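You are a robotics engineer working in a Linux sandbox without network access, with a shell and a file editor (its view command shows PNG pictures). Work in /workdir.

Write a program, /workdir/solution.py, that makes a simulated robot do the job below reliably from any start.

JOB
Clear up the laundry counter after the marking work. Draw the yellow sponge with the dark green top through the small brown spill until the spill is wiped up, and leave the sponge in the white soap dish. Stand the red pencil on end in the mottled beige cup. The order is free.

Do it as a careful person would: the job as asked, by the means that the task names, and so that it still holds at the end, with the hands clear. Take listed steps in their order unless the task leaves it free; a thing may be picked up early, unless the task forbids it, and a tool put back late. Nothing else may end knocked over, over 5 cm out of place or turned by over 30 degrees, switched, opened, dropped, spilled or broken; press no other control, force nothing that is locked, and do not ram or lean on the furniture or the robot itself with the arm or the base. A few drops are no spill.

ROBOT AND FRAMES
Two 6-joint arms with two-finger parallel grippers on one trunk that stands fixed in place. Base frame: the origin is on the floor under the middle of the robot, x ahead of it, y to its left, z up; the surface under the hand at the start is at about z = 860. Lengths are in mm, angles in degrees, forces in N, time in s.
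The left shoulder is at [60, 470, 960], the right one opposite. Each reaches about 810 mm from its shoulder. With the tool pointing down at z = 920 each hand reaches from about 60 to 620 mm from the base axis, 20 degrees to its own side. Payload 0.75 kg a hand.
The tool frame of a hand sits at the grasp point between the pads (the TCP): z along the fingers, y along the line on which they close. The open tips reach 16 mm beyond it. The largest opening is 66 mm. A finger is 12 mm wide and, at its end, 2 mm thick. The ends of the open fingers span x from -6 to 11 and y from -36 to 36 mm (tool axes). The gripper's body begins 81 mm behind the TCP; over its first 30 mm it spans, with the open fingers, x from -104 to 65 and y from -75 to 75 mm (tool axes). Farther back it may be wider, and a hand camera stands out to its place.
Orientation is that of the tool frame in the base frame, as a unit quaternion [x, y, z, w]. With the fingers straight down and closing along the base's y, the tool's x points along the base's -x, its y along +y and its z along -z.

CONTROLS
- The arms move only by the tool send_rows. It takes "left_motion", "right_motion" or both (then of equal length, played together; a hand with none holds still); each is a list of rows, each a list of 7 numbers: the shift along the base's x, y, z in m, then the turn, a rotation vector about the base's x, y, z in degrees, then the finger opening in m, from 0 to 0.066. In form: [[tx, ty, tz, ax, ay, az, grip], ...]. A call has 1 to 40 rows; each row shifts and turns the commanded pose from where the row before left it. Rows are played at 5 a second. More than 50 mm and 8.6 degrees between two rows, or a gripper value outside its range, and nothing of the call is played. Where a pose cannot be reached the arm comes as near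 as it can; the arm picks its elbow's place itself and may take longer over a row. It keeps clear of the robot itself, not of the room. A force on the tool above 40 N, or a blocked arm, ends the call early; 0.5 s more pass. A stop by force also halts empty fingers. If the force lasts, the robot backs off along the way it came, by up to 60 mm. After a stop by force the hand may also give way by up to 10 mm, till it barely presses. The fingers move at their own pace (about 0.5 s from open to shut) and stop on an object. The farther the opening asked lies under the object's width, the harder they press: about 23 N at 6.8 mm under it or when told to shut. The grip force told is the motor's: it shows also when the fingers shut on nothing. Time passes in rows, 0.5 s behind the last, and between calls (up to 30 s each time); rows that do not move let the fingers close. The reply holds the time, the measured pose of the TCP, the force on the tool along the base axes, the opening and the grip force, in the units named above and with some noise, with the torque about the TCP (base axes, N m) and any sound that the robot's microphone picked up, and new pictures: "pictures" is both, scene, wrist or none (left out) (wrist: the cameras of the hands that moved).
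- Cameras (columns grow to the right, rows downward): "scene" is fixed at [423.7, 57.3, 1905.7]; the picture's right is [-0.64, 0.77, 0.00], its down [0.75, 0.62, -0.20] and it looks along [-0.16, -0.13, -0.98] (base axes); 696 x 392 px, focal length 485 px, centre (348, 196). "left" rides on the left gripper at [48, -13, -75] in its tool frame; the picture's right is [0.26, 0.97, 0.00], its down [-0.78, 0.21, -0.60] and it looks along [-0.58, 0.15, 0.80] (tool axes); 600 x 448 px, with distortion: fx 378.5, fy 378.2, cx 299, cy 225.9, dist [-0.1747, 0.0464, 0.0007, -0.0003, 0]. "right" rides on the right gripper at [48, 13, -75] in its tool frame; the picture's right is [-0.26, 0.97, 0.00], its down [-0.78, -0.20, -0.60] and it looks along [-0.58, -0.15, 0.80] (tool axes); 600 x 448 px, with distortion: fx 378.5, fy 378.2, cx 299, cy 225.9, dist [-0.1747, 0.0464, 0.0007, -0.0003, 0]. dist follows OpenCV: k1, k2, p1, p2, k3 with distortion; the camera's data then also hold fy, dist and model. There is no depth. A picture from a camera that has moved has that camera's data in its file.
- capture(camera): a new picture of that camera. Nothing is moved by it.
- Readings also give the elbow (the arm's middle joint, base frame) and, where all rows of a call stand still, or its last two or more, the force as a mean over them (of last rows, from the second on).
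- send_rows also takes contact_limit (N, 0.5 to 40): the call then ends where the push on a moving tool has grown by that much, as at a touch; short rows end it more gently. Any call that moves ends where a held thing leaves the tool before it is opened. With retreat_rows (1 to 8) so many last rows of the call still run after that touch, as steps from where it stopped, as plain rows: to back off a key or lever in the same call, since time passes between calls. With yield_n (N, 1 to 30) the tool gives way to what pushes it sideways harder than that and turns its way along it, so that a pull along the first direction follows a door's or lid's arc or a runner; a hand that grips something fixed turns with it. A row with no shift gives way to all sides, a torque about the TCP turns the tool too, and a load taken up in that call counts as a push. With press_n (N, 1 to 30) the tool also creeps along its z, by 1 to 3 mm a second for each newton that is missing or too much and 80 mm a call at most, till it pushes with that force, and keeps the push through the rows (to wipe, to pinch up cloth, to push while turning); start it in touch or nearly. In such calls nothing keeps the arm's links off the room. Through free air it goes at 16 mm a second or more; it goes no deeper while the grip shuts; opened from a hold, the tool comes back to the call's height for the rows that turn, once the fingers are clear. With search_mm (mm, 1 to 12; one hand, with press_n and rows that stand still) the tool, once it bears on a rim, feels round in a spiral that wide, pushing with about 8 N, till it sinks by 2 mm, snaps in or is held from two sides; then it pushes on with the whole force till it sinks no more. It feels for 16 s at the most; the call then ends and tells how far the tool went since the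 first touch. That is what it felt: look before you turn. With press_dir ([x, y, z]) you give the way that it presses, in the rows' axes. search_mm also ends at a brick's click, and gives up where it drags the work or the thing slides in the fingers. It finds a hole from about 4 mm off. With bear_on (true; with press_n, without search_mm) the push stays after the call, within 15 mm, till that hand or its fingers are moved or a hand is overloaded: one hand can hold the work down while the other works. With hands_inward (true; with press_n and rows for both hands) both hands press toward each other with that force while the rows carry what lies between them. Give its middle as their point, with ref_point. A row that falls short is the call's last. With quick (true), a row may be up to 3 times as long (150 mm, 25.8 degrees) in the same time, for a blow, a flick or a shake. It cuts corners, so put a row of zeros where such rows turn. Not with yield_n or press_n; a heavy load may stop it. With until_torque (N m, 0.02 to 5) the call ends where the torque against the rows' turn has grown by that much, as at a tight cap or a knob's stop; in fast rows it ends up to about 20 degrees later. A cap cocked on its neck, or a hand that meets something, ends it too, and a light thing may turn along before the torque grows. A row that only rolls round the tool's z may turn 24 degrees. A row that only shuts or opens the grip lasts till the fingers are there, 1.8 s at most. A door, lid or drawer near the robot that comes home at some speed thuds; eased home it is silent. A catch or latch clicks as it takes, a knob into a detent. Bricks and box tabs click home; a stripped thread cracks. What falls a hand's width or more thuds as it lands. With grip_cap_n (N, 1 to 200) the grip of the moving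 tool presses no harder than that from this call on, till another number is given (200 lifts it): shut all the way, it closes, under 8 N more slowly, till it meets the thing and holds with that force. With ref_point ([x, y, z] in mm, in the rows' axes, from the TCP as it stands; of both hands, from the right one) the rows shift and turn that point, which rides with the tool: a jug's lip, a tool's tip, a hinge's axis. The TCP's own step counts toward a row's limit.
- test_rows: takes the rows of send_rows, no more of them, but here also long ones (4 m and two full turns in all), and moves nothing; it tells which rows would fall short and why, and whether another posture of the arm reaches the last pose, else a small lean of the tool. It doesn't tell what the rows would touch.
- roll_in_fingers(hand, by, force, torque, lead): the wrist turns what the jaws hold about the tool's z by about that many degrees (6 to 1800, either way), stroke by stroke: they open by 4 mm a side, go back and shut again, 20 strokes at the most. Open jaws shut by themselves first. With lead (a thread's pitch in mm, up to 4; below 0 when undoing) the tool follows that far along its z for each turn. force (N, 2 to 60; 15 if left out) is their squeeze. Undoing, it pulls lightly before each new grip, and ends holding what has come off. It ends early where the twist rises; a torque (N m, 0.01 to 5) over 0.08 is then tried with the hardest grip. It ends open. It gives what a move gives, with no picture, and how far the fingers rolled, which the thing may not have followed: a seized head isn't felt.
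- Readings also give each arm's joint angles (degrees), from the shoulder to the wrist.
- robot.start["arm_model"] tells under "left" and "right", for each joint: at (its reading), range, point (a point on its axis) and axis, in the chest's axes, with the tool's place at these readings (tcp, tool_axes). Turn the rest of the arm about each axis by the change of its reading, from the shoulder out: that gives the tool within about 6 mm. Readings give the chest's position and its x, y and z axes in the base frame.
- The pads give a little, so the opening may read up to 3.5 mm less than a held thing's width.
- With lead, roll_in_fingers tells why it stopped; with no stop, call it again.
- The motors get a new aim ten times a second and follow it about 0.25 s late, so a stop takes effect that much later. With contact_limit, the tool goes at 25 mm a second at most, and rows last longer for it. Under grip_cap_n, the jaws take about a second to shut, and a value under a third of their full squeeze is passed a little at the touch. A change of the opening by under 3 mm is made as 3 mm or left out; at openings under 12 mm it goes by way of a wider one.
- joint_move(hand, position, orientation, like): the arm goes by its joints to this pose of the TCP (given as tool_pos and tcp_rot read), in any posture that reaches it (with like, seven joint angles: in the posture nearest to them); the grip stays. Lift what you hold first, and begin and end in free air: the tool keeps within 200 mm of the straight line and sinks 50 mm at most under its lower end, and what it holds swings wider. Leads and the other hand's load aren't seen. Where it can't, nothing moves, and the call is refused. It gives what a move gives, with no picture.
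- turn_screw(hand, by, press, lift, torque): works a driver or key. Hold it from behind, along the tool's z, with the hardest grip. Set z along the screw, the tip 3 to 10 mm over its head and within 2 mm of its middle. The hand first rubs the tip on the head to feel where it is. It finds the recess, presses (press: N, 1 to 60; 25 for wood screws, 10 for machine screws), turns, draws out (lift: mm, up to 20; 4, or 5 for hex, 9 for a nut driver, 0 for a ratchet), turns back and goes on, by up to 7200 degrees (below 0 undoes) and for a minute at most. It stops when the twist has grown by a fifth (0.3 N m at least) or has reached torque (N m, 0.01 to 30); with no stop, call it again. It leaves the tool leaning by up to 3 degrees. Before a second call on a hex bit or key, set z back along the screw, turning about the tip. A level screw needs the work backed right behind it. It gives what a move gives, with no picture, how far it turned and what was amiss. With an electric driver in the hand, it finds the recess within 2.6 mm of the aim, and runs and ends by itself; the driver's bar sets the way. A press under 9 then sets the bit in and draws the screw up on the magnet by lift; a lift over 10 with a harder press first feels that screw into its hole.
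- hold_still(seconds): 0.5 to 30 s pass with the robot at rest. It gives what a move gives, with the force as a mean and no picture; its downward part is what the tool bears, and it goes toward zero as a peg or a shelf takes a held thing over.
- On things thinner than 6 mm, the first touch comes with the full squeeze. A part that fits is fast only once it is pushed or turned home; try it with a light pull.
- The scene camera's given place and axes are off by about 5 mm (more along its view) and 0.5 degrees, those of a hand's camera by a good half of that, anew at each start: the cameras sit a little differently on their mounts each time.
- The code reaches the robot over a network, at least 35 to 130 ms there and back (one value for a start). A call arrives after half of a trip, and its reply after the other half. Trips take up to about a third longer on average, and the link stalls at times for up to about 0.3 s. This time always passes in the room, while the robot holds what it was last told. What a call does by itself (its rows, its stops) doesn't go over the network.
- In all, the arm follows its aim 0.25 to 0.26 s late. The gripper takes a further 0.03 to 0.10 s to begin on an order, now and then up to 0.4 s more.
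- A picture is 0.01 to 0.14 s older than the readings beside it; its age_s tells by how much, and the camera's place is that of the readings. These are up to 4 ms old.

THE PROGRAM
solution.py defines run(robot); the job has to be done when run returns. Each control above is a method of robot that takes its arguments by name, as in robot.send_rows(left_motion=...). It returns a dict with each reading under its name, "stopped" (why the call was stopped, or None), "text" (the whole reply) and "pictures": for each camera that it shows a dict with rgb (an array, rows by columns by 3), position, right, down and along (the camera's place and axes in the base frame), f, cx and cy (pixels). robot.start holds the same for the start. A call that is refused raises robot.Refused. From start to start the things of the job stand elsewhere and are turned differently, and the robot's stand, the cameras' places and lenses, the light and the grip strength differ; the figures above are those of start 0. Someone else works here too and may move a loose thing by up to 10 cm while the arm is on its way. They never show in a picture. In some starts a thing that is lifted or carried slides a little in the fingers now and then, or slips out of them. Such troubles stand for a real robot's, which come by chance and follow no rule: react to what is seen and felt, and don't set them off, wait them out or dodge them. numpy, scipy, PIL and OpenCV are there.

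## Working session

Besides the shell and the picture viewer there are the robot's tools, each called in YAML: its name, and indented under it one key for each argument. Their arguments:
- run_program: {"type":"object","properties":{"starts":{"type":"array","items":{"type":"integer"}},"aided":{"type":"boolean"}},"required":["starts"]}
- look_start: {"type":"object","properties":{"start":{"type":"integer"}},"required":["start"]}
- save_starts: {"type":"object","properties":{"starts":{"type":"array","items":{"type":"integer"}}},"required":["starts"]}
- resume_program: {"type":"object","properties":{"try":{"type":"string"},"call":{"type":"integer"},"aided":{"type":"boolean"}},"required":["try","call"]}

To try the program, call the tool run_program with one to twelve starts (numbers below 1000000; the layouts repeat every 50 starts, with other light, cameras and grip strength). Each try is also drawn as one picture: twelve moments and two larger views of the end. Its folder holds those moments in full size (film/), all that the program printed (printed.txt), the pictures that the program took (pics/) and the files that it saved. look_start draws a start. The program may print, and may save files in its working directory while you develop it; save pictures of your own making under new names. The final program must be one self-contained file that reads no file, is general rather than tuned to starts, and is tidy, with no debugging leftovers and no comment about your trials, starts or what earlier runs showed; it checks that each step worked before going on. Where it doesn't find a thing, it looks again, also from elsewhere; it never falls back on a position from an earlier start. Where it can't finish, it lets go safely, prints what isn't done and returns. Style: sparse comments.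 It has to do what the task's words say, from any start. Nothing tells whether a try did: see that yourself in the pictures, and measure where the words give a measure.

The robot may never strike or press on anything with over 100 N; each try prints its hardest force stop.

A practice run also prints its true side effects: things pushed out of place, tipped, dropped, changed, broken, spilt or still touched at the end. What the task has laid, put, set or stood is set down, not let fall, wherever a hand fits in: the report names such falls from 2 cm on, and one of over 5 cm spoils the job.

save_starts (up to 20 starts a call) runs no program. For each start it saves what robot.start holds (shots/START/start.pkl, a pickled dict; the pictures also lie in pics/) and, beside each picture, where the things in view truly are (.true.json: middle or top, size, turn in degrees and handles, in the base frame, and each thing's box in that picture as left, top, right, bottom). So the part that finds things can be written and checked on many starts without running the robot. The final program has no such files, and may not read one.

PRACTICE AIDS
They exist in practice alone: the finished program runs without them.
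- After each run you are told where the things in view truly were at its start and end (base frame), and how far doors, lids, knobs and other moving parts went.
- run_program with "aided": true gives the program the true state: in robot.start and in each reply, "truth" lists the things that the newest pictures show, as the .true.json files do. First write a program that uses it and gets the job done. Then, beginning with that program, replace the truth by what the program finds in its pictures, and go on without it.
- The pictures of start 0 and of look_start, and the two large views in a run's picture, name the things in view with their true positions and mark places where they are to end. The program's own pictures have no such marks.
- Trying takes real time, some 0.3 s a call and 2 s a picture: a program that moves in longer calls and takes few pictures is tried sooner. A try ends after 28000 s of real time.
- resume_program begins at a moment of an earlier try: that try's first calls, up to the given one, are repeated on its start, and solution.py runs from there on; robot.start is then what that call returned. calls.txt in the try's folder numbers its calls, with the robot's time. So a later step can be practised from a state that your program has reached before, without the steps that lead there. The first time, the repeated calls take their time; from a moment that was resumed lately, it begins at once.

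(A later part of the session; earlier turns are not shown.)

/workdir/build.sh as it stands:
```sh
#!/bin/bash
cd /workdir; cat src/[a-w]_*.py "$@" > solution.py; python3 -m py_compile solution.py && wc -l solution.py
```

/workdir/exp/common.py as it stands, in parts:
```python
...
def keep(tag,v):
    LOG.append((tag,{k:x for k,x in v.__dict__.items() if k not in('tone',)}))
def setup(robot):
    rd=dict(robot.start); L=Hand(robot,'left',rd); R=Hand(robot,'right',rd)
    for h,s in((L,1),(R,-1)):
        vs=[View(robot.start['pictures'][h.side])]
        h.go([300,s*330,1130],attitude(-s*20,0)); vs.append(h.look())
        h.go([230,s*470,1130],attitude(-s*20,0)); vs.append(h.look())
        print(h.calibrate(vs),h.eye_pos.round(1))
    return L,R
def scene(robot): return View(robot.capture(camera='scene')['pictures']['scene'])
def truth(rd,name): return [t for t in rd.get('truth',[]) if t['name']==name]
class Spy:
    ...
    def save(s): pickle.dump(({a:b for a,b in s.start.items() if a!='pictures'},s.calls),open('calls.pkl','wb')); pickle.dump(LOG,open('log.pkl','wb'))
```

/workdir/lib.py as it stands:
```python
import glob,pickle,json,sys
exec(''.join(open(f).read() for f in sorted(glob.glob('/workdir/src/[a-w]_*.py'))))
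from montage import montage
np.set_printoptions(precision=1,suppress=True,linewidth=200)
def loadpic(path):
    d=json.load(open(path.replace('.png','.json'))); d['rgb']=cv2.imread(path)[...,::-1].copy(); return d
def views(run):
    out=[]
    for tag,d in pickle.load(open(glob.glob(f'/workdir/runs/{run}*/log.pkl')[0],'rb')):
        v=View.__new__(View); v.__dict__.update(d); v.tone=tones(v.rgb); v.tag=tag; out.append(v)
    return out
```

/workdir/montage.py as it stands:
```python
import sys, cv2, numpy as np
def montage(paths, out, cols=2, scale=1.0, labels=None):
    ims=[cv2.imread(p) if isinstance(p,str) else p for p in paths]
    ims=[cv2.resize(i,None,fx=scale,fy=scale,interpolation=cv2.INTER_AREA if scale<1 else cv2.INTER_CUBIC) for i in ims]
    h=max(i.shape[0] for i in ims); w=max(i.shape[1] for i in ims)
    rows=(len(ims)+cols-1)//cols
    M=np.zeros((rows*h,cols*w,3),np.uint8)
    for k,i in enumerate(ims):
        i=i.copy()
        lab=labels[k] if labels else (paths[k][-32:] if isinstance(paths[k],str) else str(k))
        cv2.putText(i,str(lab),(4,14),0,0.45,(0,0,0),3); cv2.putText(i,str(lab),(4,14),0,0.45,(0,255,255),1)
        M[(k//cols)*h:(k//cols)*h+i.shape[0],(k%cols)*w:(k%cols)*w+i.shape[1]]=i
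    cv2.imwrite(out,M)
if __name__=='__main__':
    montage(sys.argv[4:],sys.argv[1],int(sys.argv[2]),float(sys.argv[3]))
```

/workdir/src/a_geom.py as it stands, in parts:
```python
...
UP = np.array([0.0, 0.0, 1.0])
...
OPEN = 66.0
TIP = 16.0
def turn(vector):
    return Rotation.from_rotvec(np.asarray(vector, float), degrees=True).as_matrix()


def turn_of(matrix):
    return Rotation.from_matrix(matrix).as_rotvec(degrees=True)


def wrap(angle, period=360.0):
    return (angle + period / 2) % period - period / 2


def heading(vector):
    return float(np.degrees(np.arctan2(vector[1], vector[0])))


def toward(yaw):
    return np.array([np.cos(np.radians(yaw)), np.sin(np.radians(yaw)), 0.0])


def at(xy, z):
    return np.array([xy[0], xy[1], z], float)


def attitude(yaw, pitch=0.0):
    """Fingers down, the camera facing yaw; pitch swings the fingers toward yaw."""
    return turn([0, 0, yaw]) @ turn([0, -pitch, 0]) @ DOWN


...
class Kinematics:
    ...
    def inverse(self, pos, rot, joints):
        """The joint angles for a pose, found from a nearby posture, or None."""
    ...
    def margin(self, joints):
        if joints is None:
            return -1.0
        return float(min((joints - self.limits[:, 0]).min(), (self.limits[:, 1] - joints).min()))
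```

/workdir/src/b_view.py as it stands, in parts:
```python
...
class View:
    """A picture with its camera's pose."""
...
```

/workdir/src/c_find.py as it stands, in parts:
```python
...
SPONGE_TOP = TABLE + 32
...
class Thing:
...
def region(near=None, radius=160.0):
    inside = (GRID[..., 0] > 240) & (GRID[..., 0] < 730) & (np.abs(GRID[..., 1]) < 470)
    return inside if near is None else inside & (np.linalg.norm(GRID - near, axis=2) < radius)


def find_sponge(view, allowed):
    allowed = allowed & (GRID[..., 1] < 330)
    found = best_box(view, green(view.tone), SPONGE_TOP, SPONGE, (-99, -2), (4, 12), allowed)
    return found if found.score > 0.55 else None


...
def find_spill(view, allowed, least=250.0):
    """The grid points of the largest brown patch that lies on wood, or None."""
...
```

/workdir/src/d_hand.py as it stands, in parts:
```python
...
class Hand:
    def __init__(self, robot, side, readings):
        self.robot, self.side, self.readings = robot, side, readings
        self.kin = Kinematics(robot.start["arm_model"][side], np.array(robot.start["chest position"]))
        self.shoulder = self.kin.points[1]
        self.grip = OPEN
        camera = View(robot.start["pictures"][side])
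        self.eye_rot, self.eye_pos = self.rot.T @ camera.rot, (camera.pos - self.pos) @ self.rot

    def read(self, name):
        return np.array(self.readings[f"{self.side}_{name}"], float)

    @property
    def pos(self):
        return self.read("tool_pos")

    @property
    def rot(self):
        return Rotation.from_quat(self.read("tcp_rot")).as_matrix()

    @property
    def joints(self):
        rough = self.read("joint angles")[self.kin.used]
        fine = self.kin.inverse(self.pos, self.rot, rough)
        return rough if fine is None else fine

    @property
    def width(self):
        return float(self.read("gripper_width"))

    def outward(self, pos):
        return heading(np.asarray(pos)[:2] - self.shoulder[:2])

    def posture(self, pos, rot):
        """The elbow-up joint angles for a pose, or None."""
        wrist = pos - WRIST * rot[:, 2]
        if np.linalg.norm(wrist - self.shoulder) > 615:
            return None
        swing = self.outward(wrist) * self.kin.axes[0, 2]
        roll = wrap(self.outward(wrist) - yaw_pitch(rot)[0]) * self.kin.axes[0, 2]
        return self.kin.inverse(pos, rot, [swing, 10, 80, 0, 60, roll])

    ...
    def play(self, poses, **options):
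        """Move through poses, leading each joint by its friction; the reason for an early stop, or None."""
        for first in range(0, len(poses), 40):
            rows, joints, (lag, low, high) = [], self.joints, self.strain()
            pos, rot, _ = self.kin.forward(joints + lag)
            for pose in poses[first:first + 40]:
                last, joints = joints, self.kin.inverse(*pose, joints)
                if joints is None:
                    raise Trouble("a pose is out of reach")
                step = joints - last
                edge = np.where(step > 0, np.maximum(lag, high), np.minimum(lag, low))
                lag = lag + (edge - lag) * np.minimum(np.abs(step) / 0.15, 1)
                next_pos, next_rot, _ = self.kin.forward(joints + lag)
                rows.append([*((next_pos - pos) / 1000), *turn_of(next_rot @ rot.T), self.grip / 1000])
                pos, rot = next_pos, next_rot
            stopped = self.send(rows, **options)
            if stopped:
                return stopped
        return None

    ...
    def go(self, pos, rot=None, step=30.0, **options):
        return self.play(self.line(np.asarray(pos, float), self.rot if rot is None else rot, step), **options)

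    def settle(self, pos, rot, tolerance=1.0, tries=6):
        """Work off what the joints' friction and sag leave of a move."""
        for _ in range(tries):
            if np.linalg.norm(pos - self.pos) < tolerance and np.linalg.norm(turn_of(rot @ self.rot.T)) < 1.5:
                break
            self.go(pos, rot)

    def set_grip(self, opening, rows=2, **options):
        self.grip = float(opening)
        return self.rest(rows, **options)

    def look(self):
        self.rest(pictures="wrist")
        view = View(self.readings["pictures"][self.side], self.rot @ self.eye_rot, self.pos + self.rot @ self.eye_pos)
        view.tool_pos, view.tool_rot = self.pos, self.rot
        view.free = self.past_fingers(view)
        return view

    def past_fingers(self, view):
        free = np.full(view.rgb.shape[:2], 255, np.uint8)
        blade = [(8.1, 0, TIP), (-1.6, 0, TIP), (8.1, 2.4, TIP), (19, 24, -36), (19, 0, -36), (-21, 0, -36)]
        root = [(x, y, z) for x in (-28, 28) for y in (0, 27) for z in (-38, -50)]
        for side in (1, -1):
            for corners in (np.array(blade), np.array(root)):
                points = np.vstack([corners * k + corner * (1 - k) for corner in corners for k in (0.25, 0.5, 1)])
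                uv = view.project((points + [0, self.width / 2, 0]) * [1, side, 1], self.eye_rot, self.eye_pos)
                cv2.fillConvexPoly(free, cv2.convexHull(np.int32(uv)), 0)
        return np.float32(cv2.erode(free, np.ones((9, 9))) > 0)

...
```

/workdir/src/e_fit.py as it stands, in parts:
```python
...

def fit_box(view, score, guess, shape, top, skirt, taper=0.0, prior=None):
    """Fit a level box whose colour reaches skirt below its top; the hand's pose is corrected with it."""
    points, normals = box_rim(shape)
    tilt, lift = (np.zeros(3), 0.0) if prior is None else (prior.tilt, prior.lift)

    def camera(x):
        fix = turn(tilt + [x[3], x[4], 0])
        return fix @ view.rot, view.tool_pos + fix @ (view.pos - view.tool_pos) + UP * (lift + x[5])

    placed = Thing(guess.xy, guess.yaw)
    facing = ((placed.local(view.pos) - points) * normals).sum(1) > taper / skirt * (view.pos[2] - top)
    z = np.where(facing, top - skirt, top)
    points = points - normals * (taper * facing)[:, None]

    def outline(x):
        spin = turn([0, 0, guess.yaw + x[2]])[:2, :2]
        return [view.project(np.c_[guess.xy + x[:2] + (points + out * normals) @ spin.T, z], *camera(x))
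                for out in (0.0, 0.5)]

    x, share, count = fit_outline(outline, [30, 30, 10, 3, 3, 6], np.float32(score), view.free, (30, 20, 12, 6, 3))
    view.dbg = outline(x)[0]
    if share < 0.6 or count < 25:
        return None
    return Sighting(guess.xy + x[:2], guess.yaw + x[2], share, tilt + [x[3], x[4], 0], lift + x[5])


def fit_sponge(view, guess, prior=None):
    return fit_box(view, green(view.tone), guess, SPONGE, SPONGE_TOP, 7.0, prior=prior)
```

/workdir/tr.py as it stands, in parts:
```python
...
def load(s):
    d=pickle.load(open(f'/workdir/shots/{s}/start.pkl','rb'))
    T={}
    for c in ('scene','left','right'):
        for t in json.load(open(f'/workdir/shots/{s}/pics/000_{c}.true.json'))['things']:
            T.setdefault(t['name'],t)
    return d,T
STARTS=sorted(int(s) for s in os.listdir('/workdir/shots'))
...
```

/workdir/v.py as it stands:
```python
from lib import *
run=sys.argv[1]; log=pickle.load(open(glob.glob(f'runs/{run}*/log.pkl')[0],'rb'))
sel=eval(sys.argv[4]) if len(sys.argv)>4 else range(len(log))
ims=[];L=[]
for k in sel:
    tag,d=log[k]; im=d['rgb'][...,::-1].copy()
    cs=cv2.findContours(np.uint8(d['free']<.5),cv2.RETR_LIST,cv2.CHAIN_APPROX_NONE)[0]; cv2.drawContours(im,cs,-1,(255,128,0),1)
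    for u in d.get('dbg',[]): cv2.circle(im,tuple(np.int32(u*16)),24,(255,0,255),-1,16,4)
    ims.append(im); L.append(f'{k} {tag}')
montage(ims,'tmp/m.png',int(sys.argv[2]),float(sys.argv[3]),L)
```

```bash
cd /workdir && python3 - <<'E'
s=open('src/d_hand.py').read()
s=s.replace('''    @property
    def pos(self):
        return self.read("tool_pos")

    @property
    def rot(self):
        return Rotation.from_quat(self.read("tcp_rot")).as_matrix()
''','''    @property
    def pos(self):
        return self.read("tool_pos") + self.lift * UP

    @property
    def rot(self):
        return self.tilt @ Rotation.from_quat(self.read("tcp_rot")).as_matrix()

    def solve(self, pos, rot, joints):
        return self.kin.inverse(pos - self.lift * UP, self.tilt.T @ rot, joints)
''')
s=s.replace("fine = self.kin.inverse(self.pos, self.rot, rough)","fine = self.solve(self.pos, self.rot, rough)")
s=s.replace("return self.kin.inverse(pos, rot, [swing","return self.solve(pos, rot, [swing")
s=s.replace("self.kin.inverse(*pose, joints)","self.solve(*pose, joints)")
s=s.replace("        self.grip = OPEN\n","        self.grip = OPEN\n        self.tilt, self.lift = np.eye(3), 0.0  # how the hand truly lies against its readings\n")
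s=s.replace("tolerance=1.0, tries=6","tolerance=1.5, tries=6")
s=s.replace('''    def past_fingers''','''    def adopt(self, sighting):
        self.tilt, self.lift = turn(sighting.tilt) @ self.tilt, self.lift + sighting.lift

    def past_fingers''')
open('src/d_hand.py','w').write(s)
s=open('src/e_fit.py').read()
s=s.replace(", prior=None","").replace(", prior=prior","").replace("    tilt, lift = (np.zeros(3), 0.0) if prior is None else (prior.tilt, prior.lift)\n","")
s=s.replace("turn(tilt + [x[3], x[4], 0])","turn([x[3], x[4], 0])").replace("UP * (lift + x[5])","UP * x[5]").replace("tilt + [x[3], x[4], 0], lift + x[5]","[x[3], x[4], 0], x[5]")
open('src/e_fit.py','w').write(s)
E
cat >> exp/common.py <<'E'
def tr_sponge(rd):
    t=truth(rd,'sponge')
    return t and (np.int32(t[0]['centre']).tolist(),[int(c[2]) for c in t[0]['corners']],t[0]['top_z'],round(heading(np.subtract(*t[0]['corners'][:2]))%90))
E
cat > exp/e6.py <<'E'


def align(R,sp,yaw,th,first):
    for back,pitch in ((120,min(th,10)),(75,th),(45,th)):
        rot=attitude(yaw,pitch); p=at(sp.xy,885)-back*rot[:,2]
        R.go(p,rot); w=R.look()
        g=find_sponge(w,region(sp.xy)) if back==120 else sp
        f=g and fit_sponge(w,g)
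        if f:
            R.adopt(f); sp=f; yaw=yaw+wrap(f.yaw-yaw,180)
        else: print('nofit'); keep('nofit',w)
    print('  fit',sp.xy,round(sp.yaw,1),round(sp.score,2),turn_of(R.tilt),round(R.lift,1),tr_sponge(R.readings))
    return sp,yaw

def straddle(R,sp,yaw,th,side,roll,pics):
    across=side*toward(yaw+90); tip=np.array([8.1,side*33,TIP])
    def pose(out,depth,r):
        rot=turn(-side*r*toward(yaw))@attitude(yaw,th)
        return at(sp.xy,SPONGE_TOP-depth)+across*(33+out)+(12*np.sin(np.radians(th))-8)*toward(yaw)-rot@tip,rot
    if roll:
        R.go(*pose(8,-12,roll)); R.settle(*pose(8,-12,roll)); R.go(*pose(8,9,roll),step=8); R.settle(*pose(8,9,roll))
        if pics: keep('beside',R.look())
        path=[pose(o,9,roll) for o in(5,2,-1,-4)]+[pose(-4-8*k,9+3*k,roll*(1-k)) for k in np.linspace(0,1,9)[1:]]
        R.play(path)
        if pics: keep('unrolled',R.look())
        end=pose(-12,24,0)
    else:
        R.settle(*pose(0,-6,0),tolerance=1,tries=10); end=pose(0,24,0)
    R.go(*end,step=4); R.settle(*end,tries=2); keep('in',R.look()); print('  in',R.pos-end[0],tr_sponge(R.readings))
    return end

def run(robot):
    np.set_printoptions(precision=1,suppress=True)
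    robot=Spy(robot)
    L,R=setup(robot); v=scene(robot)
    sp=find_sponge(v,region())
    yaw=R.outward(sp.xy)+wrap(sp.yaw-R.outward(sp.xy),180)
    R.go(at(sp.xy,1030),attitude(yaw,0))
    try:
      for k,(th,side,roll,g) in enumerate(((35,1,18,40),(35,-1,18,30),(10,1,18,20),(10,-1,0,45))):
        print('trial',th,side,roll,g)
        sp,yaw=align(R,sp,yaw,th,k==0)
        p,rot=straddle(R,sp,yaw,th,side,roll,k<2)
        R.set_grip(g,4); R.go(p+35*UP,rot); keep('up',R.look()); print('  up',R.width,R.read('gripper_force'),tr_sponge(R.readings))
        R.go(p,rot); R.settle(p,rot); R.set_grip(66,3); R.go(p+50*UP,rot,step=10); sp=Thing(p,yaw)
    finally: robot.save()
E
./build.sh exp/common.py exp/e6.py
```

```text
659 solution.py
```

run_program:
  starts: [3]
  aided: true

```text
start 3: the program ran to its end; ended at 120 s after 102 calls; force stops 0; side effects: bath sponge is still touched; bath sponge was laid on the spill, not wiped over it; picture: runs/010_start3/film.png
truly, at the start (base frame, mm): sponge middle [391.0, -100.0, 876.0]; soap dish middle [529.0, -221.0, 868.0], turned -105.0 degrees; eye pencil middle [490.0, 125.0, 864.0], turned -97.0 degrees; brush cup middle [394.0, 211.0, 905.0], turned 16.0 degrees; ultrasonic cleaner start button middle [521.0, 320.0, 909.0], slid to -0.0 (shut 0.0, open 4.0); ultrasonic cleaner lid middle [608.0, 360.0, 984.0], turned to -0.0 degrees (shut 0.0, open 105.0)
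truly, at the end (base frame, mm): sponge middle [396.0, -89.0, 884.0]; soap dish middle [529.0, -221.0, 868.0], turned -105.0 degrees; eye pencil middle [490.0, 125.0, 864.0], turned -97.0 degrees; brush cup middle [394.0, 211.0, 905.0], turned 16.0 degrees; battery charger middle [650.0, 100.0, 875.0], turned -90.0 degrees; battery charger spring contact middle [689.0, 68.0, 886.0], slid to -0.0 (shut 0.0, open 4.0); mixing cup middle [420.0, 600.0, 903.0], turned -90.0 degrees; battery charger spring contact middle [689.0, 89.0, 886.0], slid to -0.0 (shut 0.0, open 4.0); green wiping cloth middle [412.0, -422.0, 863.0], its own corners [[313.0, -318.0, 863.0], [307.0, -516.0, 863.0], [506.0, -522.0, 864.0], [512.0, -325.0, 865.0]], 100% lying open; battery charger spring contact middle [689.0, 110.0, 886.0], slid to -0.0 (shut 0.0, open 4.0); battery charger spring contact middle [689.0, 131.0, 886.0], slid to -0.0 (shut 0.0, open 4.0); hand vacuum middle [750.0, -209.0, 936.0], turned -90.0 degrees; ultrasonic cleaner start button middle [521.0, 320.0, 909.0], slid to -0.0 (shut 0.0, open 4.0); ultrasonic cleaner lid middle [608.0, 360.0, 984.0], turned to -0.0 degrees (shut 0.0, open 105.0)
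truly, parts that move: ultrasonic cleaner start button slides from 0 (shut) to 4 (open) mm: -0 at the start, -0 to -0 on the way, -0 at the end; ultrasonic cleaner lid turns from 0 (shut) to 105 (open) degrees: -0 at the start, -0 to -0 on the way, -0 at the end; towel warmer door turns from 0 (shut) to 110 (open) degrees: 0 at the start, 0 to 0 on the way, 0 at the end; battery charger spring contact slides from 0 (shut) to 4 (open) mm: -0 at the start, -0 to -0 on the way, -0 at the end; hand vacuum power button slides from 0 (shut) to 2 (open) mm: -0 at the start, -0 to -0 on the way, -0 at the end; cleaning cupboard right door turns from 0 (shut) to 100 (open) degrees: 0 at the start, 0 to 0 on the way, 0 at the end
True [ 45.  -11.9 -68.3]
True [ 50.   12.8 -73.5]
trial 35 1 18 40
  fit [391.  -98.4] 129.3 0.96 [-1.2 -1.5  0. ] -0.8 ([391, -100, 876], [863, 863, 863, 863], 892.0, 40)
  in [-0.  -0.5 -1.2] ([401, -93, 876], [863, 863, 863, 863], 892.0, 38)
  up 41.2 7.0 ([404, -91, 911], [899, 899, 898, 897], 928.0, 38)
trial 35 -1 18 30
  fit [401.3 -90.3] 128.9 1.0 [-1.1 -1.7  0. ] -0.7 ([401, -92, 876], [889, 863, 863, 889], 892.0, 40)
  in [-0.3 -1.  -0.5] ([392, -100, 876], [863, 863, 889, 863], 892.0, 41)
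  up 31.8 10.8 ([396, -99, 913], [901, 901, 900, 901], 930.0, 41)
trial 10 1 18 20
  fit [392.3 -97.9] 130.2 0.99 [-0.7 -1.8  0. ] 2.5 ([393, -97, 876], [889, 889, 889, 889], 892.0, 41)
  in [ 0.8 -0.2  0.7] ([404, -89, 876], [863, 889, 889, 863], 892.0, 41)
  up 23.2 17.9 ([403, -90, 908], [897, 921, 896, 896], 926.0, 40)
trial 10 -1 0 45
nofit
nofit
nofit
  fit [402.  -90.7] 130.2 1.0 [-0.7 -1.8  0. ] 2.5 ([400, -98, 887], [886, 880, 886, 893], 913.0, 49)
  in [ 0.6 -0.8 -0.2] ([400, -86, 876], [863, 877, 863, 863], 892.0, 44)
  up 46.5 5.8 ([401, -84, 913], [925, 900, 900, 899], 929.0, 44)
```

```bash
cd /workdir && python3 v.py 010 4 0.7
```

```text
(no output)
```

View /workdir/tmp/m.png

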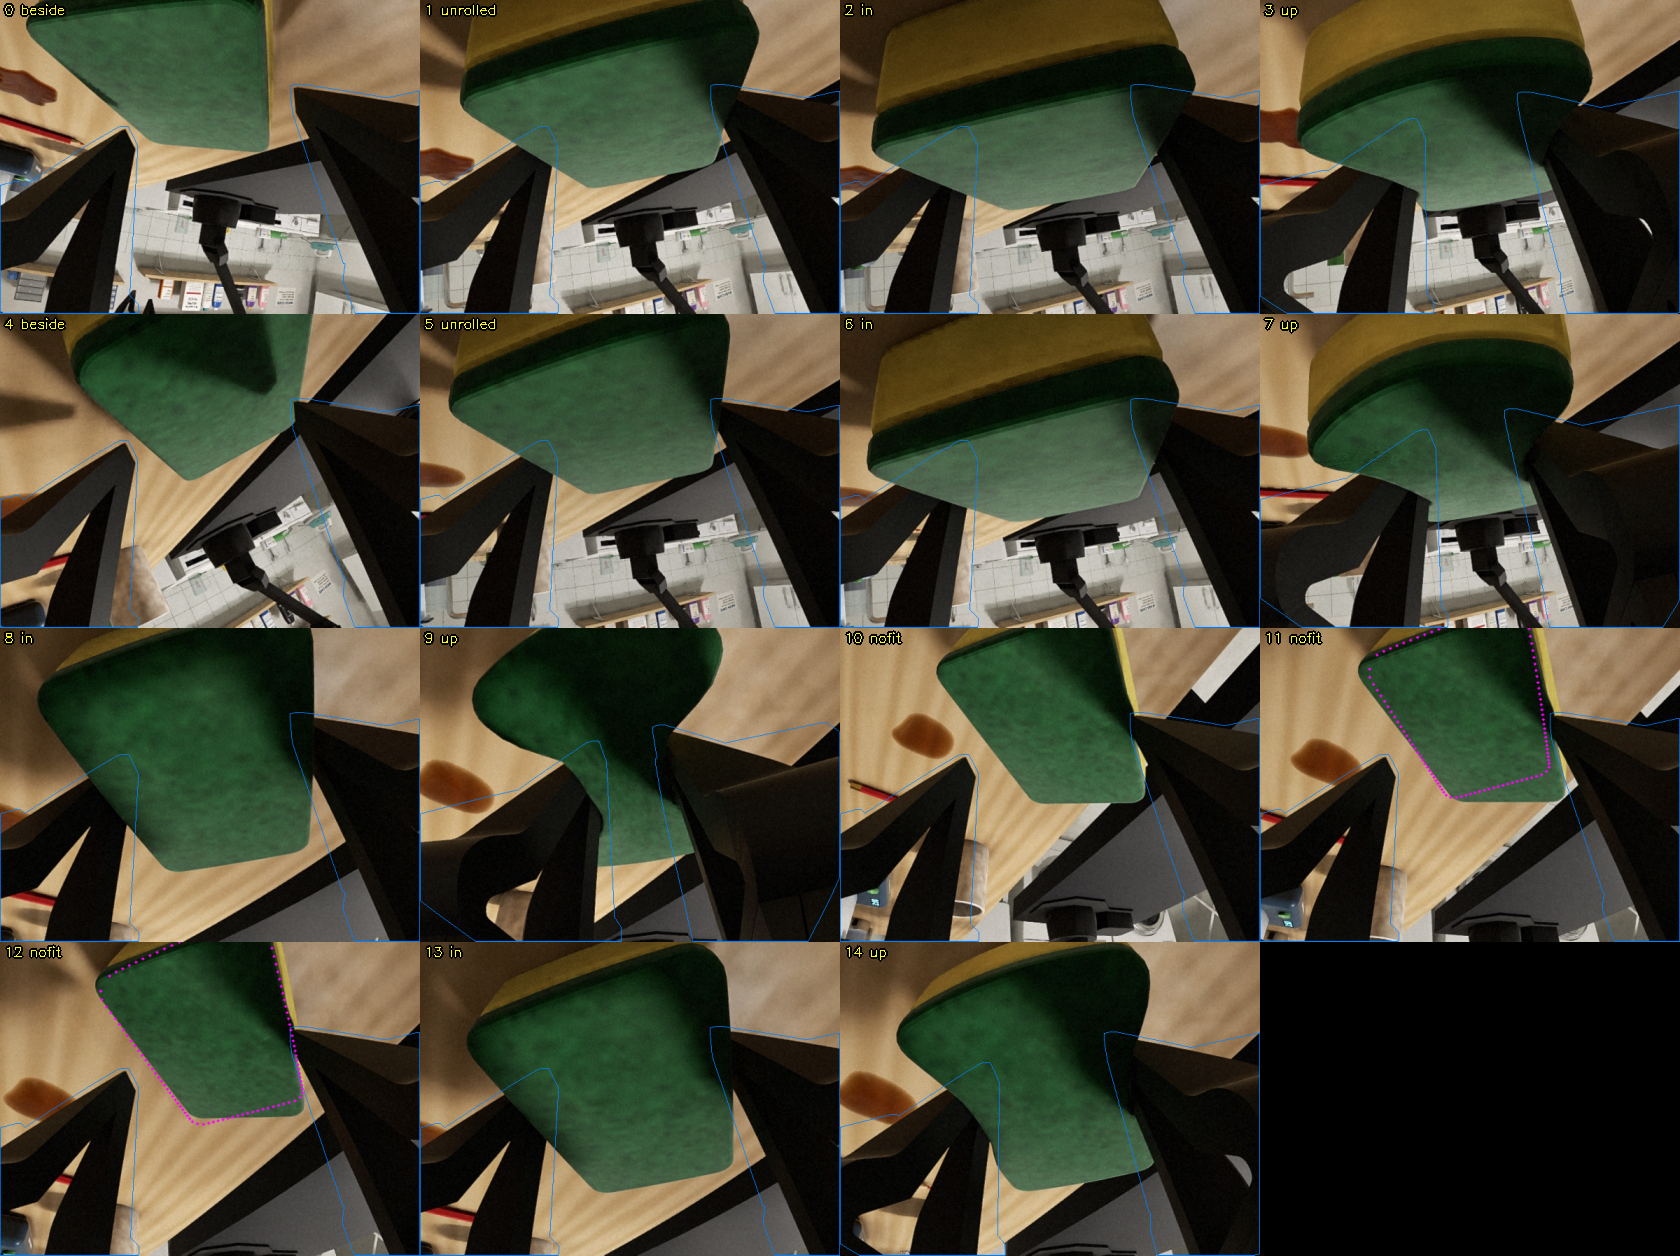

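```bash
cd /workdir
python3 - <<'E'
from lib import *
from tr import *
# reach survey for the sponge stage
for s in STARTS:
    d,T=load(s)
    class Rb: start=d
    R=Hand(Rb,'right',dict(d))
    def ease(p,r):
        w=np.linalg.norm(p-200*r[:,2]-R.shoulder)
        if w>596: return -1
        q=R.posture(p,r)
        return -1 if q is None else min(R.kin.margin(q),q[4]-10)
    def lean(p,yaw,th):
        for l in range(0,44,4):
            r=turn(-l*toward(R.outward(p)+90))@attitude(yaw,th)
            if ease(p,r)>2: return l
        return 99
    c=np.array(T['sponge']['corners']); e=[c[1]-c[0],c[2]-c[1]]; sy=heading(max(e,key=np.linalg.norm))
    sp=at(T['sponge']['centre'],888); di=at(T['soap dish']['centre'],892); dy=T['soap dish']['yaw']
    spill=find_spill(View(d['pictures']['scene']),region()).mean(0); w=at(spill,885)
    o=f"{s:2d} sp {np.linalg.norm((sp-R.shoulder)[:2]):.0f} {wrap(sy-R.outward(sp),180):4.0f} dish {np.linalg.norm((di-R.shoulder)[:2]):.0f} {wrap(dy-R.outward(di),180):4.0f} spill {np.linalg.norm((w-R.shoulder)[:2]):.0f} |"
    for th in(15,25,35,45):
        o+=f"  {min(lean(sp,sy+k,th) for k in(0,180)):2d} {lean(w,R.outward(w),th):2d} {min(lean(di,dy+k,th) for k in(0,180)):2d} |"
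    print(o)
E
```

```text
 0 sp 341  -19 dish 592   89 spill 576 |   0  0  4 |   0  0  4 |   0  0  8 |   0 99  8 |
 1 sp 512  -67 dish 609  -88 spill 687 |   0 16  8 |   0  8 12 |   0  0 12 |   0  0 12 |
 2 sp 455   48 dish 605  -48 spill 681 |   0 16  0 |   0  4  0 |   0  0  0 |   0  0  0 |
 3 sp 496   82 dish 531   47 spill 653 |   0  8  0 |   0  0  0 |   0  0  0 |   0  0  0 |
 4 sp 472   23 dish 622   85 spill 651 |   0  8 12 |   0  0 12 |   0  0 16 |   0  0 16 |
 5 sp 583   14 dish 532  -47 spill 686 |   0 16  0 |   0  8  0 |   0  0  0 |   0  0  0 |
 6 sp 479  -88 dish 572  -80 spill 680 |   0 16  0 |   0  4  0 |   0  0  0 |   0  0  0 |
 7 sp 553  -87 dish 636  -36 spill 719 |   0 28  4 |   0 16  0 |   0  8  0 |   0  0  0 |
 8 sp 583   34 dish 584   -7 spill 638 |   0  4  0 |   0  0  0 |   0  0  0 |   0  0  0 |
 9 sp 463  -30 dish 621   31 spill 681 |   0 16  0 |   0  4  0 |   0  0  0 |   0  0  0 |
10 sp 464    8 dish 561   80 spill 648 |   0  4  0 |   0  0  0 |   0  0  0 |   8  0  0 |
11 sp 602  -30 dish 588  -50 spill 676 |   0 12  0 |   0  4  0 |   0  0  0 |   0  0  0 |
12 sp 458  -73 dish 546   27 spill 608 |   0  0  0 |   0  0  0 |   0  0  0 |   0  0  0 |
13 sp 462  -69 dish 483  -67 spill 648 |   0  4  0 |   0  0  0 |   0  0  0 |   0  0  0 |
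14 sp 476    6 dish 551  -53 spill 642 |   0  4  0 |   0  0  0 |   0  0  0 |  99  0  0 |
15 sp 493   38 dish 595   63 spill 645 |   0  4  0 |   0  0  0 |   0  0  0 |   0  0  0 |
16 sp 526   70 dish 637  -61 spill 718 |   0 28 12 |   0 16  8 |   0  8  4 |   0  0  0 |
17 sp 393   31 dish 556  -21 spill 639 |   0  4  0 |   0  0  0 |   0  0  0 |   0  0  0 |
18 sp 430  -69 dish 493   32 spill 610 |   0  0  0 |   0  0  0 |   0  0  0 |   0  0  0 |
19 sp 519  -69 dish 557  -11 spill 642 |   0  4  0 |   0  0  0 |   0  0  0 |   0  0  0 |
20 sp 428   50 dish 623  -36 spill 618 |   0  0  0 |   0  0  0 |   0  0  0 |   0  0  0 |
21 sp 560  -51 dish 465  -19 spill 642 |   0  4  0 |   0  0  0 |   0  0  0 |   0  0  0 |
22 sp 457  -36 dish 604   70 spill 683 |   0 16  4 |   0  4  0 |   0  0  0 |   0  0  0 |
23 sp 464  -16 dish 564   57 spill 687 |   0 16  0 |   0  8  0 |   0  0  0 |   0  0  0 |
24 sp 556   16 dish 692  -55 spill 683 |   0 16 24 |   0  4 20 |   0  0 16 |   0  0 16 |
25 sp 609   51 dish 644   58 spill 689 |   0 16 12 |   0  8  8 |   0  0  4 |   0  0  0 |
26 sp 633  -27 dish 439   -2 spill 677 |   4 12  0 |   0  4  0 |   0  0  0 |   0  0 99 |
27 sp 426   32 dish 574  -29 spill 648 |   0  4  0 |   0  0  0 |   0  0  0 |   0  0  0 |
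28 sp 530  -44 dish 614   59 spill 647 |   0  4  4 |   0  0  0 |   0  0  0 |   0  0  0 |
29 sp 405   84 dish 635   66 spill 645 |   0  4 12 |   0  0  8 |   0  0  4 |   0  0  4 |
30 sp 486   16 dish 536   53 spill 675 |   0 12  0 |   0  4  0 |   0  0  0 |   0  0  0 |
31 sp 478  -30 dish 497   71 spill 617 |   0  0  0 |   0  0  0 |   0  0  0 |   0  0  0 |
32 sp 476  -66 dish 622  -39 spill 703 |   0 20  4 |   0 12  0 |   0  0  0 |   0  0  0 |
33 sp 409   43 dish 608   -3 spill 608 |   0  0  0 |   0  0  0 |   0  0  0 |   0  0  0 |
34 sp 546   71 dish 636   11 spill 688 |   0 16  4 |   0  8  0 |   0  0  0 |   0  0  0 |
35 sp 498  -36 dish 615  -21 spill 646 |   0  4  0 |   0  0  0 |   0  0  0 |   0  0  0 |
36 sp 517   -8 dish 468  -56 spill 688 |   0 16  0 |   0  8  0 |   0  0  0 |  99  0  0 |
37 sp 509   67 dish 662   39 spill 714 |   0 24 12 |   0 16  8 |   0  4  0 |   0  0  0 |
38 sp 443   62 dish 574   57 spill 650 |   0  4  0 |   0  0  0 |   0  0  0 |   0  0  0 |
39 sp 515  -44 dish 606  -22 spill 680 |   0 16  0 |   0  4  0 |   0  0  0 |   0  0  0 |
```

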